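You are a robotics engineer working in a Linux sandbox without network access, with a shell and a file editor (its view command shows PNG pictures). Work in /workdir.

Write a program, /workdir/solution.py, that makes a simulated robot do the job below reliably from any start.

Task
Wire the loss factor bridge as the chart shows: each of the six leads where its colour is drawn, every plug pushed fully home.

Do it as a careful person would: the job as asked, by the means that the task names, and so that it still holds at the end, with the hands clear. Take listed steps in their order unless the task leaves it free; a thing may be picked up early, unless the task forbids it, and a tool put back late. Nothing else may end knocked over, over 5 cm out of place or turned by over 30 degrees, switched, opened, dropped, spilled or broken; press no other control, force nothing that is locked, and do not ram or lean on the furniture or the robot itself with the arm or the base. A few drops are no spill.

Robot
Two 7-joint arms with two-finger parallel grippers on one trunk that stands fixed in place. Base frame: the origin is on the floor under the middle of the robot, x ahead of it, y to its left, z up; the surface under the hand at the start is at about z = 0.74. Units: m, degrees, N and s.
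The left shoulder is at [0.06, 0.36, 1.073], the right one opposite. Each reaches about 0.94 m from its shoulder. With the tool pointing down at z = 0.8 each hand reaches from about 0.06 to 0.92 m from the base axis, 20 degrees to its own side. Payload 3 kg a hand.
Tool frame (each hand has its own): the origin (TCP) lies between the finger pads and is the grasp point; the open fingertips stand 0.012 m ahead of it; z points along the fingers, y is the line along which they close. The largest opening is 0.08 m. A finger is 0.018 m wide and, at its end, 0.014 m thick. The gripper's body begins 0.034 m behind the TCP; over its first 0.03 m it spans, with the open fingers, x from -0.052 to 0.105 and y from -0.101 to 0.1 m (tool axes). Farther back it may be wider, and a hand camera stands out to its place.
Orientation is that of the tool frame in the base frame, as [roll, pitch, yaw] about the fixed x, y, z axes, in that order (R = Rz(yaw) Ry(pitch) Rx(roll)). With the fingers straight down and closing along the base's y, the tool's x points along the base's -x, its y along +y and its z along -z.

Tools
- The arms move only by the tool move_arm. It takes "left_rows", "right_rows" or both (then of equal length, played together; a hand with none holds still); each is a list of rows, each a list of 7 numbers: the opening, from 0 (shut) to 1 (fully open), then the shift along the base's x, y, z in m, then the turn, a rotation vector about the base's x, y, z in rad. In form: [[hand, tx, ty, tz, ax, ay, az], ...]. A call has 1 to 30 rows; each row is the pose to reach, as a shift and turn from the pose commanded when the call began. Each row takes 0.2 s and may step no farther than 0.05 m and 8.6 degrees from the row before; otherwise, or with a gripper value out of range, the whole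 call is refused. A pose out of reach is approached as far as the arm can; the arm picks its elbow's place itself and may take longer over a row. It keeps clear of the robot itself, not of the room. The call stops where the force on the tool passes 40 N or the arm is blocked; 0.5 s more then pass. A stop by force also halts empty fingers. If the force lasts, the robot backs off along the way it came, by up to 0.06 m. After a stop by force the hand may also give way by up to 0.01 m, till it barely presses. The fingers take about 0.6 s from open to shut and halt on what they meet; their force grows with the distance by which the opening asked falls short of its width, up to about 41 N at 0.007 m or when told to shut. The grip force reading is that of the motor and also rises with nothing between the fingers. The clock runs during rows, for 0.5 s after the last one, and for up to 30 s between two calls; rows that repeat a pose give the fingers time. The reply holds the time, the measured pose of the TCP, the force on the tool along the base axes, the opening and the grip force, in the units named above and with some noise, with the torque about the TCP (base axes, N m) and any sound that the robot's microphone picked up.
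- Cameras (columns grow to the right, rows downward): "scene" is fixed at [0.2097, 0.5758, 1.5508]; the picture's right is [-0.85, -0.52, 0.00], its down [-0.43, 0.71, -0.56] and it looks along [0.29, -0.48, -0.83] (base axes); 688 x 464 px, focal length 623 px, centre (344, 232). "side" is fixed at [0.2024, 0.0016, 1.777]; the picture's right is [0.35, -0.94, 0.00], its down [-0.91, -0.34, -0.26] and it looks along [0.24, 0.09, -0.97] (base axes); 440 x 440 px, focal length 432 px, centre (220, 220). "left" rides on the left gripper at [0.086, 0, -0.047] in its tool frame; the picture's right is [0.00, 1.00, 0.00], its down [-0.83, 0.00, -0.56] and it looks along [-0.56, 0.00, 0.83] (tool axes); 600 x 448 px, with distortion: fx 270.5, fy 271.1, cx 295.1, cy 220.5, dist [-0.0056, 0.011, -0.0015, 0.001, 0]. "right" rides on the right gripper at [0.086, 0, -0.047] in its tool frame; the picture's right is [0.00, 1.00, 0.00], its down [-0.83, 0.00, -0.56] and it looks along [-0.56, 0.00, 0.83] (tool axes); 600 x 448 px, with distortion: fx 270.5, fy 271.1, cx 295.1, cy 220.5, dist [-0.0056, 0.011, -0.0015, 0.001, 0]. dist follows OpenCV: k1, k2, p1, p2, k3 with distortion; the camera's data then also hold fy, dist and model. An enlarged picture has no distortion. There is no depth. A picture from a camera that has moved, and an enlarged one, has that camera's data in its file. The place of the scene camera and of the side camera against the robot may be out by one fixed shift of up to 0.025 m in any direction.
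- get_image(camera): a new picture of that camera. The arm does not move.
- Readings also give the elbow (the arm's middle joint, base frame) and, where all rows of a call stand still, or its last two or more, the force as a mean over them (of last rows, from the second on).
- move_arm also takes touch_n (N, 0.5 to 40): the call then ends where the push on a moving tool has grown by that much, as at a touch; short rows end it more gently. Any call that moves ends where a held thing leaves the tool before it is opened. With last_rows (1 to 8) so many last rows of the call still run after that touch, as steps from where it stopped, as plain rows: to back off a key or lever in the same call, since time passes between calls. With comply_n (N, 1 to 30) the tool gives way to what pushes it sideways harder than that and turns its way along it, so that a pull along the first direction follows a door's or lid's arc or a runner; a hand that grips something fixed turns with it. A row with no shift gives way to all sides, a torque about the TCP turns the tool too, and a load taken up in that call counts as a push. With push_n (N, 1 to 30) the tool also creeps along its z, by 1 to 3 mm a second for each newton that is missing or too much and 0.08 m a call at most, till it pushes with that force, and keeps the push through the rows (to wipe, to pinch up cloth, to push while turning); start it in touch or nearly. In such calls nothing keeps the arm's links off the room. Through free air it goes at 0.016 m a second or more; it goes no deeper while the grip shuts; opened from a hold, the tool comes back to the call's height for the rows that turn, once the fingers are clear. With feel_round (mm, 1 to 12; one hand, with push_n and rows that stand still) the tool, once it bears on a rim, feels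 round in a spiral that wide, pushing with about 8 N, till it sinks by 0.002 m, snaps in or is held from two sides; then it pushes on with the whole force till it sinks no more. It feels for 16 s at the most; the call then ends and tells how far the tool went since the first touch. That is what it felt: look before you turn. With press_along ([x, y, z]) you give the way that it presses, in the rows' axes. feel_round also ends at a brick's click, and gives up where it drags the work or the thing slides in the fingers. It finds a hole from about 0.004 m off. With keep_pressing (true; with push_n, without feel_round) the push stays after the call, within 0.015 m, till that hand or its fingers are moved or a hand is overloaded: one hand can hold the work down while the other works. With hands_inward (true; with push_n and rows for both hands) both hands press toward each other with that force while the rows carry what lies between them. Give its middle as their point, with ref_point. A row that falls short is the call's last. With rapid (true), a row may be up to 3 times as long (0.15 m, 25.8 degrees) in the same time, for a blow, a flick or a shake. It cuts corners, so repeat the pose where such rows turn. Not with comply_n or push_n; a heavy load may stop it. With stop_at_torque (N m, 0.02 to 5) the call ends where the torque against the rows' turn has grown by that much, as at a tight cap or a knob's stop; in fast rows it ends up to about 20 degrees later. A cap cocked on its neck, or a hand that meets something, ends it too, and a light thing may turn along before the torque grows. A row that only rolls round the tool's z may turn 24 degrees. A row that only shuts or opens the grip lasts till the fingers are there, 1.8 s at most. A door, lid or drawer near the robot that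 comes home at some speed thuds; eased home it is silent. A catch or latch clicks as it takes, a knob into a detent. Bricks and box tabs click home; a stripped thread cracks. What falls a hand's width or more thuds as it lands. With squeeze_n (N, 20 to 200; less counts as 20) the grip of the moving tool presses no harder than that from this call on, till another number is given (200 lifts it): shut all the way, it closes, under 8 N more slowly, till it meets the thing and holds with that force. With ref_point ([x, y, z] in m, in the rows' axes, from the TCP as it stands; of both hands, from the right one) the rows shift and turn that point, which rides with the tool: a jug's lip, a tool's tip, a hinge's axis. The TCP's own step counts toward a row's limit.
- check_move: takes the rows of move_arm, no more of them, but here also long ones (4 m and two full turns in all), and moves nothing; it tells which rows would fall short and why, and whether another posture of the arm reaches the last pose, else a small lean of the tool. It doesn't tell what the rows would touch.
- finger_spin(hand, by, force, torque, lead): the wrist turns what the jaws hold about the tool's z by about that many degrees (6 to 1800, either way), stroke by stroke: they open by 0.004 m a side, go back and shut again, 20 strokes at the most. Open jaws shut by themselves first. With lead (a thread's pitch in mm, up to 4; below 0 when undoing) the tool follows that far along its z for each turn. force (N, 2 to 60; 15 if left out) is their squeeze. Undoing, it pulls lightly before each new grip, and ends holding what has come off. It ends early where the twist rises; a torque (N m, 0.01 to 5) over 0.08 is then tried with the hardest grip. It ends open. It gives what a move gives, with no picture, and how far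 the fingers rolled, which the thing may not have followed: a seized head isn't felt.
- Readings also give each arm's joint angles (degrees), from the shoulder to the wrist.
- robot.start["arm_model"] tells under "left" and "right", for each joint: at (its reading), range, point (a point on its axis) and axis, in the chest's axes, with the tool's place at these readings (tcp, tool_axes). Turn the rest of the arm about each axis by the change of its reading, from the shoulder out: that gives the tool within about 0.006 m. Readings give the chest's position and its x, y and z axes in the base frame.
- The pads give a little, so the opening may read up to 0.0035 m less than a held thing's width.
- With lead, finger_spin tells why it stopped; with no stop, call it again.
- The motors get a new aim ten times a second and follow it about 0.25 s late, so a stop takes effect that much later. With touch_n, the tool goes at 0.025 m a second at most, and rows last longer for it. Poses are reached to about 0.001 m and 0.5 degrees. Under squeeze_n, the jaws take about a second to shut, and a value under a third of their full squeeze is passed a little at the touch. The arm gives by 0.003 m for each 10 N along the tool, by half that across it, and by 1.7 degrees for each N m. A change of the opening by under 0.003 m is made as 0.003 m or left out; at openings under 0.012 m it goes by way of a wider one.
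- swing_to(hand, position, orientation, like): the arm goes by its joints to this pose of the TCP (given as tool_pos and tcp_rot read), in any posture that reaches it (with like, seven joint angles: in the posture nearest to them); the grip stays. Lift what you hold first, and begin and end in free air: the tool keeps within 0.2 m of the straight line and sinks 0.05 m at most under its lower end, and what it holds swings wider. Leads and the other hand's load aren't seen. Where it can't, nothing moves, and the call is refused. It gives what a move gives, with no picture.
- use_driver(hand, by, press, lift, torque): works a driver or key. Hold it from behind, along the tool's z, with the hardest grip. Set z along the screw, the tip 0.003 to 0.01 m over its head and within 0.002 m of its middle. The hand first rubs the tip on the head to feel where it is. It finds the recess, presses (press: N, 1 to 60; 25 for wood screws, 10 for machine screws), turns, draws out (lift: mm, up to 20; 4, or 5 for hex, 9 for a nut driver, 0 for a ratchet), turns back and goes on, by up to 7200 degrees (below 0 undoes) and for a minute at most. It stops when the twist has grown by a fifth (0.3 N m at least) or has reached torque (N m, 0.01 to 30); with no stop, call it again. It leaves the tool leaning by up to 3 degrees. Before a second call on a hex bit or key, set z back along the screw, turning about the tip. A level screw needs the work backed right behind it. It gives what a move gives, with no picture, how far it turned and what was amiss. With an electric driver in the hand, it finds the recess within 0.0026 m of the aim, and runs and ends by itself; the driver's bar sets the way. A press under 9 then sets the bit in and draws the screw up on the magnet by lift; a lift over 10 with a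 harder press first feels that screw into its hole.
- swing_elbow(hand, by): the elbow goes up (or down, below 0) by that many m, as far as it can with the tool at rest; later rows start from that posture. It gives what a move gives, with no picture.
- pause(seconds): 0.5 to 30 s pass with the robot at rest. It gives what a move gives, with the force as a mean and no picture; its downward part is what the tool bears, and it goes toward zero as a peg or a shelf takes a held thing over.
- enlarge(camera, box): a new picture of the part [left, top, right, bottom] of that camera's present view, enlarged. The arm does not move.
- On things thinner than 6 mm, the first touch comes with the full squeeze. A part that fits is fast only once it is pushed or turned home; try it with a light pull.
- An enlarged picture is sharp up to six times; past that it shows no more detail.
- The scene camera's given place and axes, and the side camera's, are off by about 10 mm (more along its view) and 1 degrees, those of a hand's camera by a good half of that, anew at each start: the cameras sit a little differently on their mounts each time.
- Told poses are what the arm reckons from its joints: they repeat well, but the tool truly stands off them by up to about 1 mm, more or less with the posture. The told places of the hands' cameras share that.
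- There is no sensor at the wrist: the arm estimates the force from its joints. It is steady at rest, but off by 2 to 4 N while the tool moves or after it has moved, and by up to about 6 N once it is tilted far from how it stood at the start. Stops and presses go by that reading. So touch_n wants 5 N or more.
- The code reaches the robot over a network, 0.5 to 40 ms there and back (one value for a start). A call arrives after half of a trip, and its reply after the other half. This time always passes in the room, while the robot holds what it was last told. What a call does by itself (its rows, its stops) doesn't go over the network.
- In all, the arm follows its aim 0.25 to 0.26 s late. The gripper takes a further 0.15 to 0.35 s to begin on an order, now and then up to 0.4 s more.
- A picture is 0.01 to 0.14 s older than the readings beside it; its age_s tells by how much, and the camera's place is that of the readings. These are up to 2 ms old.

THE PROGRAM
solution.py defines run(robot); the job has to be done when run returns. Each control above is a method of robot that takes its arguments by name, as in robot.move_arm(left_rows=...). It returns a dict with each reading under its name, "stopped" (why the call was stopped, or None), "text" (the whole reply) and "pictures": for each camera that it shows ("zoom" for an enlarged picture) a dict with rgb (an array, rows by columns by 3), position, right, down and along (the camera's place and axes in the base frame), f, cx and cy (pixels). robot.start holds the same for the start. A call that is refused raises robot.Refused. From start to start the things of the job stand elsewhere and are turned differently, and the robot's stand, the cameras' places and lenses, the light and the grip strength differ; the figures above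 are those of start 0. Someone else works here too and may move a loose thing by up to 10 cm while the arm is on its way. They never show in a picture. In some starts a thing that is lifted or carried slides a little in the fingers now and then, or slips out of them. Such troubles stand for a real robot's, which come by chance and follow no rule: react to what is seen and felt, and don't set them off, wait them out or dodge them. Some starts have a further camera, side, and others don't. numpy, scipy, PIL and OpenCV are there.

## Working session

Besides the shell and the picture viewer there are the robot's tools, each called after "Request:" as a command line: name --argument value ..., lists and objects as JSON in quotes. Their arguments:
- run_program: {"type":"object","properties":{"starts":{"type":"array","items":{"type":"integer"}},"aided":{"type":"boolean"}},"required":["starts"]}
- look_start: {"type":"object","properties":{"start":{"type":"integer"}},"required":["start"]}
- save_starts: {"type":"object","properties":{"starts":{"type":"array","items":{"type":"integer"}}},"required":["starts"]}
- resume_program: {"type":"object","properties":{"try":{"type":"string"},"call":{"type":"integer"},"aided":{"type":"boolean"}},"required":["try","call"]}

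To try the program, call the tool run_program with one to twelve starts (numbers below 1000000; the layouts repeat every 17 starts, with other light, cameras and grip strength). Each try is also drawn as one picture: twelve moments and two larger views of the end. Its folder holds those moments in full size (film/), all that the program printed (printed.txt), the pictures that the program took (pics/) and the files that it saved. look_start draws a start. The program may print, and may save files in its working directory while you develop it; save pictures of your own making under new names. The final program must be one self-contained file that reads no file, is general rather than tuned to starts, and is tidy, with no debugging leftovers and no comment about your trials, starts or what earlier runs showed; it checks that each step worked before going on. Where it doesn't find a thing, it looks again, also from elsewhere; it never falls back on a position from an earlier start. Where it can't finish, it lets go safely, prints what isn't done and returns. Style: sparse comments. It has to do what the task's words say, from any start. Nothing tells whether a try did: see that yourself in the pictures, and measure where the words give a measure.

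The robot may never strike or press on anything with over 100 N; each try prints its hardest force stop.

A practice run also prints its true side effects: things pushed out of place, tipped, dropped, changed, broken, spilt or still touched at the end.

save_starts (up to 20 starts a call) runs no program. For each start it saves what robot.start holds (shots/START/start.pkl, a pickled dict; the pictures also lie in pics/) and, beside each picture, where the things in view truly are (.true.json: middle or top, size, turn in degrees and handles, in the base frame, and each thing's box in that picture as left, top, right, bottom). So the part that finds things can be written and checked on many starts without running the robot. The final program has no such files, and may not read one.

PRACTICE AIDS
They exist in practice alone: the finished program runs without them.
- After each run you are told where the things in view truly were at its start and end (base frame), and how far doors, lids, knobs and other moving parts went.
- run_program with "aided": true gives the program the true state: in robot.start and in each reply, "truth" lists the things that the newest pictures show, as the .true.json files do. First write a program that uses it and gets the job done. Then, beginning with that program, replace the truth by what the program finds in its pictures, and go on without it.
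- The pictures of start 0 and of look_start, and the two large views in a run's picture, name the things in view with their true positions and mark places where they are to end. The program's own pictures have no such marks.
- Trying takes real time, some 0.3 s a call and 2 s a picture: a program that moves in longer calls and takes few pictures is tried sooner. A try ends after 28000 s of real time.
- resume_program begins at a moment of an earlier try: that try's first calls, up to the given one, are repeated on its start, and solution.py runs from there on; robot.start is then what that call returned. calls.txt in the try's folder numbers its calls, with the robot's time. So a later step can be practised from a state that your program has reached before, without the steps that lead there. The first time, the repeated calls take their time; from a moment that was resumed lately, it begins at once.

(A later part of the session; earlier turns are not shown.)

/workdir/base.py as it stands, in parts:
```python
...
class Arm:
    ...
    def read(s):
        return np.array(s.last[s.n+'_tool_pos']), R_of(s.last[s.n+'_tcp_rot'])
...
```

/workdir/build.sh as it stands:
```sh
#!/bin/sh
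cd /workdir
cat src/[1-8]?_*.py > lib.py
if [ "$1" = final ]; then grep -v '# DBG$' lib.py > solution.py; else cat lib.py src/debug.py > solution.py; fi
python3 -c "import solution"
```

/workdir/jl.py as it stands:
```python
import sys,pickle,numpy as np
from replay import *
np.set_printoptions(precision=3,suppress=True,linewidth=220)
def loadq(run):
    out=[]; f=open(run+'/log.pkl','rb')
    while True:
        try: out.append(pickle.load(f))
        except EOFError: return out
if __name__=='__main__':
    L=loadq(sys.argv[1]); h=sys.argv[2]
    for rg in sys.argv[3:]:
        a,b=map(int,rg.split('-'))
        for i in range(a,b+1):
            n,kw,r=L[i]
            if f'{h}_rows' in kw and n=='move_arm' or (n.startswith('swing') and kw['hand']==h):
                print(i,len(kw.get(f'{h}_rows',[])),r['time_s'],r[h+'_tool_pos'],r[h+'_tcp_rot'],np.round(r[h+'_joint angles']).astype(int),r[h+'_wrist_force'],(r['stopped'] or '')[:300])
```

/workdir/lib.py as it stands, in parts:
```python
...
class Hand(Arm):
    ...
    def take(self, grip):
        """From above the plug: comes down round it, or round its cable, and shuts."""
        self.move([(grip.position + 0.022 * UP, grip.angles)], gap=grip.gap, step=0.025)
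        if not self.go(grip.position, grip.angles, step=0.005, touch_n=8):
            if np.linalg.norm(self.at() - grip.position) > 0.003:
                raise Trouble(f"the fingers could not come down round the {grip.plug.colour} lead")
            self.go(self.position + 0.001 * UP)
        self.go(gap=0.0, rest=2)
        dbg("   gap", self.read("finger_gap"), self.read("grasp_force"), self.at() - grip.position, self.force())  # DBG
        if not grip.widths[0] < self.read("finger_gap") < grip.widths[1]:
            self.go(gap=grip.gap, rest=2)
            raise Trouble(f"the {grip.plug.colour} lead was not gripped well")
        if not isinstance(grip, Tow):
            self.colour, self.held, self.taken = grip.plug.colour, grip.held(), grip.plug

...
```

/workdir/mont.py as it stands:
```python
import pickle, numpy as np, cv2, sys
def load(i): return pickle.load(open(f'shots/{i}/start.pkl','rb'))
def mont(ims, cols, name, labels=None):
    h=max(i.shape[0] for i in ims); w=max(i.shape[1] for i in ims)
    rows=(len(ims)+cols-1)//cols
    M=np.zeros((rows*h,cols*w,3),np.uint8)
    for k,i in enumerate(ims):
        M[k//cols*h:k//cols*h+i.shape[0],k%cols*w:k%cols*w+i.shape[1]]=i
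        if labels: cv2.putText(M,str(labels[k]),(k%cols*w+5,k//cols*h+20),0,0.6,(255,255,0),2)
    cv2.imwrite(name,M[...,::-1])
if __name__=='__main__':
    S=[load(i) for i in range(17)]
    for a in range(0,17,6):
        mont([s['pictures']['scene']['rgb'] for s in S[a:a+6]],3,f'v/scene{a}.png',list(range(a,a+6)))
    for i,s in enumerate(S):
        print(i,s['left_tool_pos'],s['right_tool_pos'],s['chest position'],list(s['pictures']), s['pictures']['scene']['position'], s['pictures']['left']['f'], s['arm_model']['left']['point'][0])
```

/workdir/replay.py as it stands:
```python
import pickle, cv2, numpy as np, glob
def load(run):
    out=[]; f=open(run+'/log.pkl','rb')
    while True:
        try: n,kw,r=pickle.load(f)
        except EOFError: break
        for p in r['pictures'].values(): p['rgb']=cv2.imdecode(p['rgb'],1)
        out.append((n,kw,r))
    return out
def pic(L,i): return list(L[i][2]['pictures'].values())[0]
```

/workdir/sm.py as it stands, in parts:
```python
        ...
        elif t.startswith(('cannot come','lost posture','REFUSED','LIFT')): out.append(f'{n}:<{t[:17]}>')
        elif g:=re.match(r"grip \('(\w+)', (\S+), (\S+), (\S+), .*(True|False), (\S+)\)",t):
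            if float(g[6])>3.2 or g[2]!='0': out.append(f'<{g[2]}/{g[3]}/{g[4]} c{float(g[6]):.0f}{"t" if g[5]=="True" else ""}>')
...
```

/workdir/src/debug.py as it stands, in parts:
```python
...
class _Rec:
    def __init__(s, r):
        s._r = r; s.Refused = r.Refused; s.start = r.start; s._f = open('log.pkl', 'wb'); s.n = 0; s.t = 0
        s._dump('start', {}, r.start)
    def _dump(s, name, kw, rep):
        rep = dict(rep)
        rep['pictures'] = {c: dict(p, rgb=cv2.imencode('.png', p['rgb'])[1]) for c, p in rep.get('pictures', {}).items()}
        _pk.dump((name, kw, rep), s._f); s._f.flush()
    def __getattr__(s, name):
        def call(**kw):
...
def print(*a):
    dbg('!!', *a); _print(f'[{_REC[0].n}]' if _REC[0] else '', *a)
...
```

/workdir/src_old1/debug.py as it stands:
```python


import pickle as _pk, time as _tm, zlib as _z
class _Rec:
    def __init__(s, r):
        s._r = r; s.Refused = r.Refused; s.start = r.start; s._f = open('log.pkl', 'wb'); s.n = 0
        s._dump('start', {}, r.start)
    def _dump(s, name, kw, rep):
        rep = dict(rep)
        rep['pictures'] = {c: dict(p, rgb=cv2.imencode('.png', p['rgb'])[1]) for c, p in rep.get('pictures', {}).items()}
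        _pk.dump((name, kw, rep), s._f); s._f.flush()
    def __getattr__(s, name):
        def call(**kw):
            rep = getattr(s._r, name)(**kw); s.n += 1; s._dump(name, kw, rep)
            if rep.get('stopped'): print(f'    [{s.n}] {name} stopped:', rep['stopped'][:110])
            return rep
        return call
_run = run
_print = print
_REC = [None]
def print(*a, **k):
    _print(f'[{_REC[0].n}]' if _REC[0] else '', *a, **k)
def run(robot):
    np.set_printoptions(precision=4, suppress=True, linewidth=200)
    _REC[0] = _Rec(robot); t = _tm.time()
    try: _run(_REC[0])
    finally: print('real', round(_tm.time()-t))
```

```bash
cd /workdir && python - <<'E'
s=open('src/debug.py').read()
s=s.replace("s._f = open('log.pkl', 'wb'); s.n = 0","s._f = open('log.pkl', 'wb'); s.k = 0; s.n = 0")
s=s.replace("_pk.dump((name, kw, rep), s._f); s._f.flush()","_pk.dump((name, kw, rep), s._f); s._f.flush()\n        if s._f.tell() > 25e6: s.k += 1; s._f = open(f'log{s.k}.pkl', 'wb')")
open('src/debug.py','w').write(s)
s=open('jl.py').read()
a=s.index('def loadq'); b=s.index("if __name__")
s=s[:a]+'''def loadq(run):
    import os
    out=[]
    for k in ['']+list(range(1,20)):
        if not os.path.exists(f'{run}/log{k}.pkl'): break
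        f=open(f'{run}/log{k}.pkl','rb')
        while True:
            try: out.append(pickle.load(f))
            except EOFError: break
    return out
'''+s[b:]
open('jl.py','w').write(s)
E
cat > solution.py <<'E'
def run(robot):
    print(list(robot.start), list(robot.start.get("pictures", {})))
E
sed -n '1,3p;476,480p' runs/015_start23/calls.txt | cut -c1-160
```

```text
1 2.6 s move_arm
2 4.1 s move_arm
3 7.6 s move_arm
476 569.2 s move_arm
477 570.3 s move_arm
478 571.4 s swing_elbow
479 572.9 s move_arm
480 572.9 s enlarge
```

Request:
resume_program --try "015_start23" --call 700

```text
start 23: the program ran to its end; ended at 862 s after 0 calls; force stops 0; side effects: none; picture: runs/016_start23/film.png
truly, at the start (base frame, m): yellow test lead middle [0.328, 0.258, 0.743]; yellow test plug middle [0.471, 0.256, 0.748], turned -104.0 degrees; yellow test plug middle [0.455, 0.193, 0.748], turned -103.0 degrees; red test lead middle [0.396, 0.159, 0.743]; red test plug middle [0.539, 0.168, 0.748], turned -99.0 degrees; red test plug middle [0.528, 0.103, 0.748], turned -100.0 degrees; black test lead middle [0.438, -0.052, 0.743]; black test plug middle [0.552, 0.034, 0.748], turned -66.0 degrees; black test plug middle [0.579, -0.026, 0.748], turned -66.0 degrees; green test lead middle [0.406, -0.202, 0.744]; green test plug middle [0.537, -0.143, 0.748], turned -79.0 degrees; green test plug middle [0.548, -0.206, 0.748], turned -80.0 degrees; red test lead middle [0.385, -0.263, 0.744]; red test plug middle [0.527, -0.252, 0.748], turned -98.0 degrees; red test plug middle [0.519, -0.318, 0.748], turned -99.0 degrees; blue test lead middle [0.411, -0.389, 0.743]
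truly, at the end (base frame, m): yellow test lead middle [0.382, 0.273, 0.743]; yellow test plug middle [0.528, 0.289, 0.748], turned -97.0 degrees; yellow test plug middle [0.512, 0.23, 0.748], turned -90.0 degrees; red test lead middle [0.477, 0.123, 0.758]; red test plug middle [0.611, 0.202, 0.78], turned -90.0 degrees; red test plug middle [0.611, 0.047, 0.78], turned -90.0 degrees; black test lead middle [0.51, 0.002, 0.777]; black test plug middle [0.611, 0.118, 0.78], turned -90.0 degrees; black test plug middle [0.611, -0.117, 0.78], turned -90.0 degrees; green test lead middle [0.482, -0.07, 0.752]; green test plug middle [0.611, -0.041, 0.78], turned -89.0 degrees; green test plug middle [0.599, -0.029, 0.748], turned -80.0 degrees; red test lead middle [0.506, -0.151, 0.758]; red test plug middle [0.611, 0.003, 0.78], turned -89.0 degrees; red test plug middle [0.611, -0.324, 0.78], turned -91.0 degrees; blue test lead middle [0.417, -0.297, 0.743]
['stopped', 'text', 'time_s', 'left_tool_pos', 'left_tcp_rot', 'left_wrist_force', 'left_torque', 'left_finger_gap', 'left_grasp_force', 'left_joint angles', 'left_elbow', 'right_tool_pos', 'right_tcp_rot', 'right_wrist_force', 'right_torque', 'right_finger_gap', 'right_grasp_force', 'right_joint angles', 'right_elbow', "right joints allow a turn about the tool's z of", 'chest position', 'chest axes', 'pictures', 'arm_model'] []
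```

```bash
cd /workdir && ./build.sh && ls runs/016_start23 runs/016_start23/* | head -40; ls runs/016_start23/pics 2>/dev/null | wc -l
```

```text
runs/016_start23/calls.txt
runs/016_start23/film.png
runs/016_start23/printed.txt
runs/016_start23/solution.py

runs/016_start23:
calls.txt
film
film.png
printed.txt
solution.py

runs/016_start23/film:
00_0s.png
01_38s.png
02_73s.png
03_106s.png
04_153s.png
05_214s.png
06_298s.png
07_408s.png
08_565s.png
09_662s.png
10_773s.png
11_862s.png
0
```

```bash
cd /workdir && python - <<'E'
import cv2
from mont import mont
ims=[cv2.imread(f'runs/016_start23/film/{n}.png')[...,::-1] for n in ('06_298s','07_408s','08_565s','11_862s')]
print(ims[0].shape)
h,w=ims[0].shape[:2]
ims=[cv2.resize(i[int(h*.42):int(h*.95),int(w*.1):int(w*.8)],None,fx=1.7,fy=1.7,interpolation=cv2.INTER_CUBIC) for i in ims]
mont(ims,2,'v/a.png',['298','408','565','862'])
E
awk -F'[][]' '$2>=480' runs/015_start23/dbg.txt | grep -E "PULL|SHIFT|PLUG|!!|grip \(|towed" | sed -E 's/stopped in row.*/TUG/; s/the fingers could not come down round/NODOWN/; s/ +/ /g; s/(True|False), //' | cut -c1-75 | sed -n '1,44p' | paste - - 
```

```text
(400, 640, 3)
[484] PULL 8 green [-0.013 -0.076] -65 -> [-0.13 -0.075] right	[485] grip ('Tow', 0, 22, 0, 0, 0, 11.48) 8.05
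[487] !! cannot shift 8	[492] !! cannot shift 8
[496] SHIFT 1 blue [-0.073 -0.298] -10 -> [-0.13 -0.06] right	[497] grip ('Grip', 0, 35, 0, -0.006, 0.0022, 0.0) 0.0
[519] PULL 8 green [-0.013 -0.076] -65 -> [-0.25 0. ] right	[520] grip ('Tow', 0, 22, 0, 0, 0, 6.62) 6.68
[525] PULL 8 green [-0.013 -0.076] -65 -> [-0.175 -0.015] right	[526] grip ('Tow', 0, 22, 0, 0, 0, 7.99) 6.62
[531] PULL 8 green [-0.013 -0.076] -65 -> [-0.25 0. ] right	[532] grip ('Tow', 0, 22, 0, 0, 0, 5.96) 7.99
[534] !! NODOWN the green lead	[544] PULL 8 green [-0.013 -0.076] -65 -> [-0.25 0. ] right
[545] grip ('Tow', 0, 22, 0, 0, 0, 7.72) 7.53	[552] !! the right arm did not get through: TUG
[554] !! the right arm did not get through: TUG	[572] SHIFT 8 green [-0.128 0.041] -175 -> [-0.265 0. ] right
[606] PULL 8 green [-0.045 0.053] -10 -> [-0.22 0. ] left	[607] grip ('Tow', 0, 22, 0, 0, 0, 4.92) 5.08
[613] !! the left arm did not get through: TUG	[652] PULL 8 green [-0.046 0.053] -5 -> [-0.265 0. ] right
[653] grip ('Tow', 0, 22, 0, 0, 0, 3.28) 12.59	[655] !! NODOWN the green lead
[674] SHIFT 8 green [-0.12 0.04] -175 -> [-0.265 0. ] right	[675] grip ('Grip', 0, 10, 0, -0.006, 0.0045, 6.79) 1.74
[697] PULL 8 green [-0.046 0.054] -5 -> [-0.145 0.06 ] right	[698] grip ('Tow', 0, 22, 0, 0, 0, 4.81) 5.01
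[704] !! the right arm did not get through: TUG	[720] PULL 8 green [-0.029 0.059] 10 -> [-0.115 0.06 ] right
[721] grip ('Tow', 180, 22, 0, 0, 0, 12.98) 12.84	[728] PULL 8 green [-0.029 0.059] 10 -> [-0.145 0.105] right
[729] grip ('Tow', 0, 10, 0, 0, 0, 11.88) 11.74	[736] !! the right arm did not get through: TUG
[748] PULL 8 green [-0.027 0.056] 15 -> [-0.265 0. ] right	[749] grip ('Tow', 0, 22, 0, 0, 0, 7.38) 6.88
[751] !! NODOWN the green lead	[785] PULL 8 green [-0.028 0.062] 15 -> [-0.22 0. ] left
[786] grip ('Tow', 0, 22, 0, 0, 0, 4.58) 4.76	[792] !! the left arm did not get through: TUG
[829] PULL 8 green [-0.028 0.062] 15 -> [-0.1 -0.105] left	[830] grip ('Tow', 0, 22, 0, 0, 0, 9.26) 6.03
[846] PULL 8 green [-0.028 0.062] 15 -> [-0.115 0.06 ] right	[847] grip ('Tow', 0, 22, 0, 0, 0, 10.71) 9.26
```

View /workdir/v/a.png

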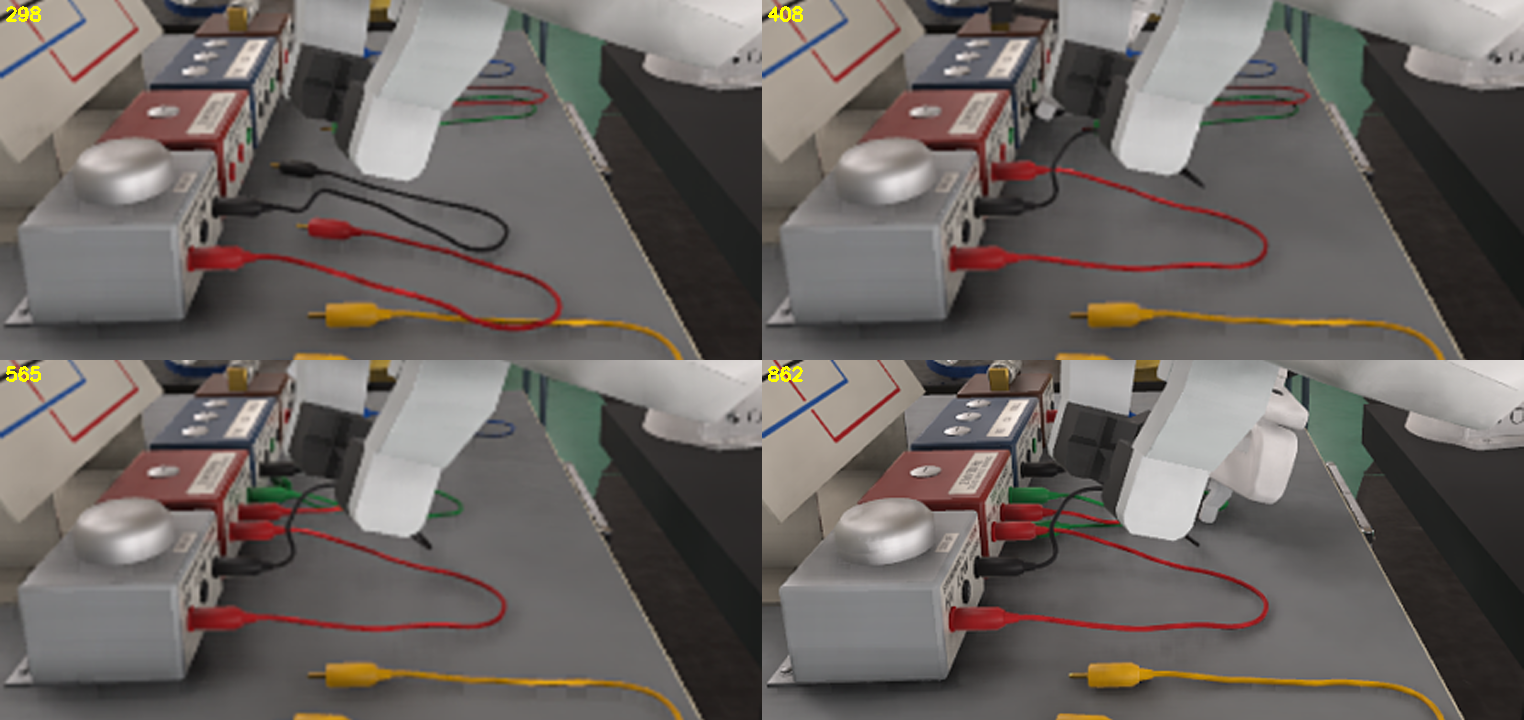

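Request:
run_program --starts '[23,24,40,41]'

```text
start 23: the program ran to its end; ended at 1621 s after 1331 calls; force stops 0; side effects: none; picture: runs/017_start23/film.png
truly, at the start (base frame, m): yellow test lead middle [0.328, 0.258, 0.743]; yellow test plug middle [0.471, 0.256, 0.748], turned -104.0 degrees; yellow test plug middle [0.455, 0.193, 0.748], turned -103.0 degrees; red test lead middle [0.396, 0.159, 0.743]; red test plug middle [0.539, 0.168, 0.748], turned -99.0 degrees; red test plug middle [0.528, 0.103, 0.748], turned -100.0 degrees; black test lead middle [0.438, -0.052, 0.743]; black test plug middle [0.552, 0.034, 0.748], turned -66.0 degrees; black test plug middle [0.579, -0.026, 0.748], turned -66.0 degrees; green test lead middle [0.406, -0.202, 0.744]; green test plug middle [0.537, -0.143, 0.748], turned -79.0 degrees; green test plug middle [0.548, -0.206, 0.748], turned -80.0 degrees; red test lead middle [0.385, -0.263, 0.744]; red test plug middle [0.527, -0.252, 0.748], turned -98.0 degrees; red test plug middle [0.519, -0.318, 0.748], turned -99.0 degrees; blue test lead middle [0.411, -0.389, 0.743]
truly, at the end (base frame, m): yellow test lead middle [0.382, 0.273, 0.743]; yellow test plug middle [0.528, 0.29, 0.748], turned -97.0 degrees; yellow test plug middle [0.513, 0.23, 0.748], turned -90.0 degrees; red test lead middle [0.478, 0.115, 0.757]; red test plug middle [0.611, 0.202, 0.78], turned -90.0 degrees; red test plug middle [0.611, 0.047, 0.78], turned -90.0 degrees; black test lead middle [0.494, 0.011, 0.755]; black test plug middle [0.611, 0.118, 0.78], turned -90.0 degrees; black test plug middle [0.611, -0.117, 0.78], turned -90.0 degrees; green test lead middle [0.464, -0.096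, 0.75]; green test plug middle [0.61, -0.041, 0.78], turned -90.0 degrees; green test plug middle [0.519, -0.015, 0.748], turned -24.0 degrees; red test lead middle [0.51, -0.158, 0.758]; red test plug middle [0.611, 0.003, 0.78], turned -91.0 degrees; red test plug middle [0.611, -0.324, 0.78], turned -91.0 degrees; blue test lead middle [0.408, -0.303, 0.743]
[151] the red plug slipped out of the left hand
[260] the left arm did not get through: stopped in row 3 (left hand): the force on the tool changed by as much as was asked; the commanded pose now lies on the row's line, as far along as the tool got
[293] the red lead was not gripped well
[591] the fingers could not come down round the green lead
[606] the green lead was not gripped well
[643] the right arm did not get through: stopped in row 2 (right hand): the force on the tool changed by as much as was asked; the commanded pose now lies on the row's line, as far along as the tool got
[815] the right arm did not get through: stopped in row 1 (right hand): the force on the tool changed by as much as was asked; the commanded pose now lies on the row's line, as far along as the tool got
[857] the left arm did not get through: stopped in row 2 (left hand): the force on the tool changed by as much as was asked; the commanded pose now lies on the row's line, as far along as the tool got
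[921] the left arm did not get through: stopped in row 2 (left hand): the force on the tool changed by as much as was asked; the commanded pose now lies on the row's line, as far along as the tool got
[987] the left arm did not get through: stopped in row 1 (left hand): the force on the tool changed by as much as was asked; the commanded pose now lies on the row's line, as far along as the tool got
[1057] the left arm did not get through: stopped in row 2 (left hand): the force on the tool changed by as much as was asked; the commanded pose now lies on the row's line, as far along as the tool got
[1125] the left arm did not get through: stopped in row 2 (left hand): the force on the tool changed by as much as was asked; the commanded pose now lies on the row's line, as far along as the tool got
[1194] the left arm did not get through: stopped in row 2 (left hand): the force on the tool changed by as much as was asked; the commanded pose now lies on the row's line, as far along as the tool got
[1265] the left arm did not get through: stopped in row 3 (left hand): the force on the tool changed by as much as was asked; the commanded pose now lies on the row's line, as far along as the tool got
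[1323] the green plug slipped out of the right hand
[1331] Not done: the blue plug of socket 2, the blue plug of socket 8, the green plug of socket 9, the yellow plug of socket 10, the yellow plug of socket 12.

start 24: the program ran to its end; ended at 1140 s after 886 calls; force stops 0; side effects: none; picture: runs/017_start24/film.png
truly, at the start (base frame, m): yellow test lead middle [0.477, 0.39, 0.743]; yellow test plug middle [0.616, 0.424, 0.748], turned -90.0 degrees; yellow test plug middle [0.616, 0.358, 0.748], turned -90.0 degrees; red test lead middle [0.441, 0.17, 0.745]; red test plug middle [0.544, 0.271, 0.748], turned -55.0 degrees; red test plug middle [0.579, 0.208, 0.748], turned -64.0 degrees; black test lead middle [0.463, 0.107, 0.743]; black test plug middle [0.616, 0.146, 0.748], turned -78.0 degrees; black test plug middle [0.584, 0.079, 0.748], turned -78.0 degrees; green test lead middle [0.49, 0.009, 0.743]; green test plug middle [0.631, 0.027, 0.748], turned -88.0 degrees; green test plug middle [0.626, -0.038, 0.748], turned -97.0 degrees; red test lead middle [0.454, -0.145, 0.743]; red test plug middle [0.595, -0.119, 0.748], turned -93.0 degrees; red test plug middle [0.592, -0.185, 0.748], turned -93.0 degrees; blue test lead middle [0.554, -0.298, 0.743]
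truly, at the end (base frame, m): yellow test lead middle [0.525, -0.159, 0.758]; yellow test plug middle [0.661, -0.093, 0.78], turned -89.0 degrees; yellow test plug middle [0.661, -0.22, 0.78], turned -90.0 degrees; red test lead middle [0.527, 0.276, 0.756]; red test plug middle [0.661, 0.352, 0.78], turned -90.0 degrees; red test plug middle [0.661, 0.197, 0.78], turned -90.0 degrees; black test lead middle [0.536, 0.149, 0.756]; black test plug middle [0.661, 0.268, 0.78], turned -90.0 degrees; black test plug middle [0.661, 0.033, 0.78], turned -90.0 degrees; green test lead middle [0.529, 0.028, 0.754]; green test plug middle [0.661, 0.109, 0.78], turned -90.0 degrees; green test plug middle [0.661, -0.051, 0.78], turned -90.0 degrees; red test lead middle [0.554, -0.008, 0.76]; red test plug middle [0.661, 0.153, 0.78], turned -90.0 degrees; red test plug middle [0.661, -0.174, 0.78], turned -91.0 degrees; blue test lead middle [0.551, 0.148, 0.761]
[155] the red plug slipped out of the left hand
[307] the black plug slipped out of the left hand
[886] All six leads are wired.

start 40: the program ran to its end; ended at 1280 s after 1012 calls; force stops 0; side effects: none; picture: runs/017_start40/film.png
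truly, at the start (base frame, m): yellow test lead middle [0.328, 0.258, 0.743]; yellow test plug middle [0.471, 0.256, 0.748], turned -104.0 degrees; yellow test plug middle [0.455, 0.193, 0.748], turned -103.0 degrees; red test lead middle [0.396, 0.159, 0.743]; red test plug middle [0.539, 0.168, 0.748], turned -99.0 degrees; red test plug middle [0.528, 0.103, 0.748], turned -100.0 degrees; black test lead middle [0.438, -0.052, 0.743]; black test plug middle [0.552, 0.034, 0.748], turned -66.0 degrees; black test plug middle [0.579, -0.026, 0.748], turned -66.0 degrees; green test lead middle [0.406, -0.202, 0.744]; green test plug middle [0.537, -0.143, 0.748], turned -79.0 degrees; green test plug middle [0.548, -0.206, 0.748], turned -80.0 degrees; red test lead middle [0.385, -0.263, 0.744]; red test plug middle [0.527, -0.252, 0.748], turned -98.0 degrees; red test plug middle [0.519, -0.318, 0.748], turned -99.0 degrees; blue test lead middle [0.411, -0.389, 0.743]
truly, at the end (base frame, m): yellow test lead middle [0.489, -0.311, 0.757]; yellow test plug middle [0.611, -0.37, 0.78], turned -90.0 degrees; yellow test plug middle [0.611, -0.243, 0.78], turned -89.0 degrees; red test lead middle [0.477, 0.121, 0.756]; red test plug middle [0.611, 0.202, 0.78], turned -90.0 degrees; red test plug middle [0.611, 0.047, 0.78], turned -90.0 degrees; black test lead middle [0.486, 0.007, 0.757]; black test plug middle [0.611, 0.118, 0.78], turned -90.0 degrees; black test plug middle [0.611, -0.117, 0.78], turned -90.0 degrees; green test lead middle [0.498, -0.108, 0.758]; green test plug middle [0.611, -0.041, 0.78], turned -90.0 degrees; green test plug middle [0.611, -0.201, 0.78], turned 97.0 degrees; red test lead middle [0.508, -0.165, 0.761]; red test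 plug middle [0.611, 0.003, 0.78], turned -89.0 degrees; red test plug middle [0.611, -0.324, 0.78], turned -90.0 degrees; blue test lead middle [0.502, -0.003, 0.761]
[240] the left arm did not get through: stopped in row 1 (left hand): the force on the tool changed by as much as was asked; the commanded pose now lies on the row's line, as far along as the tool got
[843] socket 3 is empty
[859] the left arm did not get through: stopped in row 2 (left hand): the force on the tool changed by as much as was asked; the commanded pose now lies on the row's line, as far along as the tool got
[1012] All six leads are wired.

start 41: the program ran to its end; ended at 1127 s after 866 calls; force stops 0; side effects: none; picture: runs/017_start41/film.png
truly, at the start (base frame, m): yellow test lead middle [0.477, 0.39, 0.743]; yellow test plug middle [0.616, 0.424, 0.748], turned -90.0 degrees; yellow test plug middle [0.616, 0.358, 0.748], turned -90.0 degrees; red test lead middle [0.441, 0.17, 0.745]; red test plug middle [0.544, 0.271, 0.748], turned -55.0 degrees; red test plug middle [0.579, 0.208, 0.748], turned -64.0 degrees; black test lead middle [0.463, 0.107, 0.743]; black test plug middle [0.616, 0.146, 0.748], turned -78.0 degrees; black test plug middle [0.584, 0.079, 0.748], turned -78.0 degrees; green test lead middle [0.49, 0.009, 0.743]; green test plug middle [0.631, 0.027, 0.748], turned -88.0 degrees; green test plug middle [0.626, -0.038, 0.748], turned -97.0 degrees; red test lead middle [0.454, -0.145, 0.743]; red test plug middle [0.595, -0.119, 0.748], turned -93.0 degrees; red test plug middle [0.592, -0.185, 0.748], turned -93.0 degrees; blue test lead middle [0.554, -0.298, 0.743]
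truly, at the end (base frame, m): yellow test lead middle [0.525, -0.158, 0.757]; yellow test plug middle [0.661, -0.093, 0.78], turned -89.0 degrees; yellow test plug middle [0.661, -0.22, 0.78], turned -90.0 degrees; red test lead middle [0.527, 0.276, 0.756]; red test plug middle [0.661, 0.352, 0.78], turned -90.0 degrees; red test plug middle [0.661, 0.197, 0.78], turned -90.0 degrees; black test lead middle [0.535, 0.15, 0.756]; black test plug middle [0.661, 0.268, 0.78], turned -90.0 degrees; black test plug middle [0.661, 0.033, 0.78], turned -90.0 degrees; green test lead middle [0.529, 0.024, 0.755]; green test plug middle [0.661, 0.109, 0.78], turned -90.0 degrees; green test plug middle [0.661, -0.051, 0.78], turned -90.0 degrees; red test lead middle [0.554, -0.008, 0.76]; red test plug middle [0.661, 0.153, 0.78], turned -89.0 degrees; red test plug middle [0.661, -0.174, 0.78], turned -91.0 degrees; blue test lead middle [0.551, 0.147, 0.761]
[866] All six leads are wired.
```

```bash
cd /workdir; ls runs/017_start23 | tr '\n' ' '; for s in 23 40; do python sm.py 017 $s | sed -E 's/the (left|right) arm did not get through: stopped in row[^]]*/TUG/g' | cut -c1-1100; done
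```

```text
calls.txt dbg.txt film film.png log.pkl log1.pkl log2.pkl log3.pkl pics printed.txt solution.py 017_start23 70:S9r(-16,34,-15°>-10,38) 113:S11r(-17,28,-15°>-12,32) 144:P0l [151! the red plug slipped out of the left hand] 175:P0l 213:P2l 253:S3l(-10,19,-10°>-14,15) [260! TUG] sx3 288:P3l <gap4.1> [293! the red lead was not gripped well] sx3 327:T3r(-6,17,-20°>-13,16) <0/22/0 c6> <gap2.3> 360:P3l 411:P6r 453:P5r 493:P4r 535:P10r 588:T8r(-2,-8,-60°>-13,-8) <0/22/0 c9> [591! the fingers could not come down round the green lead] 601:T8r(-1,-8,-60°>-13,-8) <0/22/0 c10> <gap0.0> [606! the green lead was not gripped well] 616:T8r(-2,-8,-60°>-13,-8) <0/10/0 c7> 623:T8r(-2,-8,-60°>-13,-8) <0/22/0 c14> 629:T8r(-2,-8,-60°>-13,-8) <0/35/0 c7> 635:T8r(-2,-8,-60°>-12,-8) <0/22/0 c7> <gap2.5> [643! TUG] sx18 755:S1r(-7,-30,-10°>-13,-6) sx4 793:T8r(-2,-3,-40°>-24,0) <0/22/0 c10> 800:T8r(-2,-3,-40°>-26,0) <0/22/0 c6> 807:T8r(-2,-3,-40°>-20,0) <0/22/0 c7> <gap2.3> [815! TUG] sx3 850:T8l(-3,4,10°>-22,0) <0/22/0 c5> <gap2.5> [857! TUG] sx3 896:P8r 914:T8l(-3,5,16°>-22,0) <0/22/0 c4> <gap2.3> [921! TUG] sx4 974:T8l(-3,5,20°>-26,0) <0/22/0 c4> 980:T8l(-3,5,20°>-22,0) <0/22/0 c4> <gap2.3> [987
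017_start40 sx4 79:S9r(-16,34,-15°>-10,38) 123:S11r(-17,28,-15°>-12,32) 155:P0l 192:P2l 233:S3l(-10,19,-10°>-14,15) <0/35/0 c4t> [240! TUG] 256:P3l 307:P6r 345:P5r 384:P4r 427:P10r 471:S8r(-10,-10,-95°>-14,-6) <180/35/-28 c6> 518:P8r(135°) 569:S1r(-8,-30,-10°>-26,2) 600:P7r 652:P1l 704:S9l(-10,37,-5°>-13,-10) 709:<LIFT> 749:P11r 794:P9r(90°) [843! socket 3 is empty] 851:T2l(-3,21,20°>-16,21) <0/22/0 c6> <gap2.8> [859! TUG] 890:P2l <0/35/0 c4t> 897:T2l(-9,20,27°>-16,21) <0/22/0 c4> <gap2.5> 940:P2l N=12 [1012! All six leads are wired.] real 1702 sim 1280.4
```

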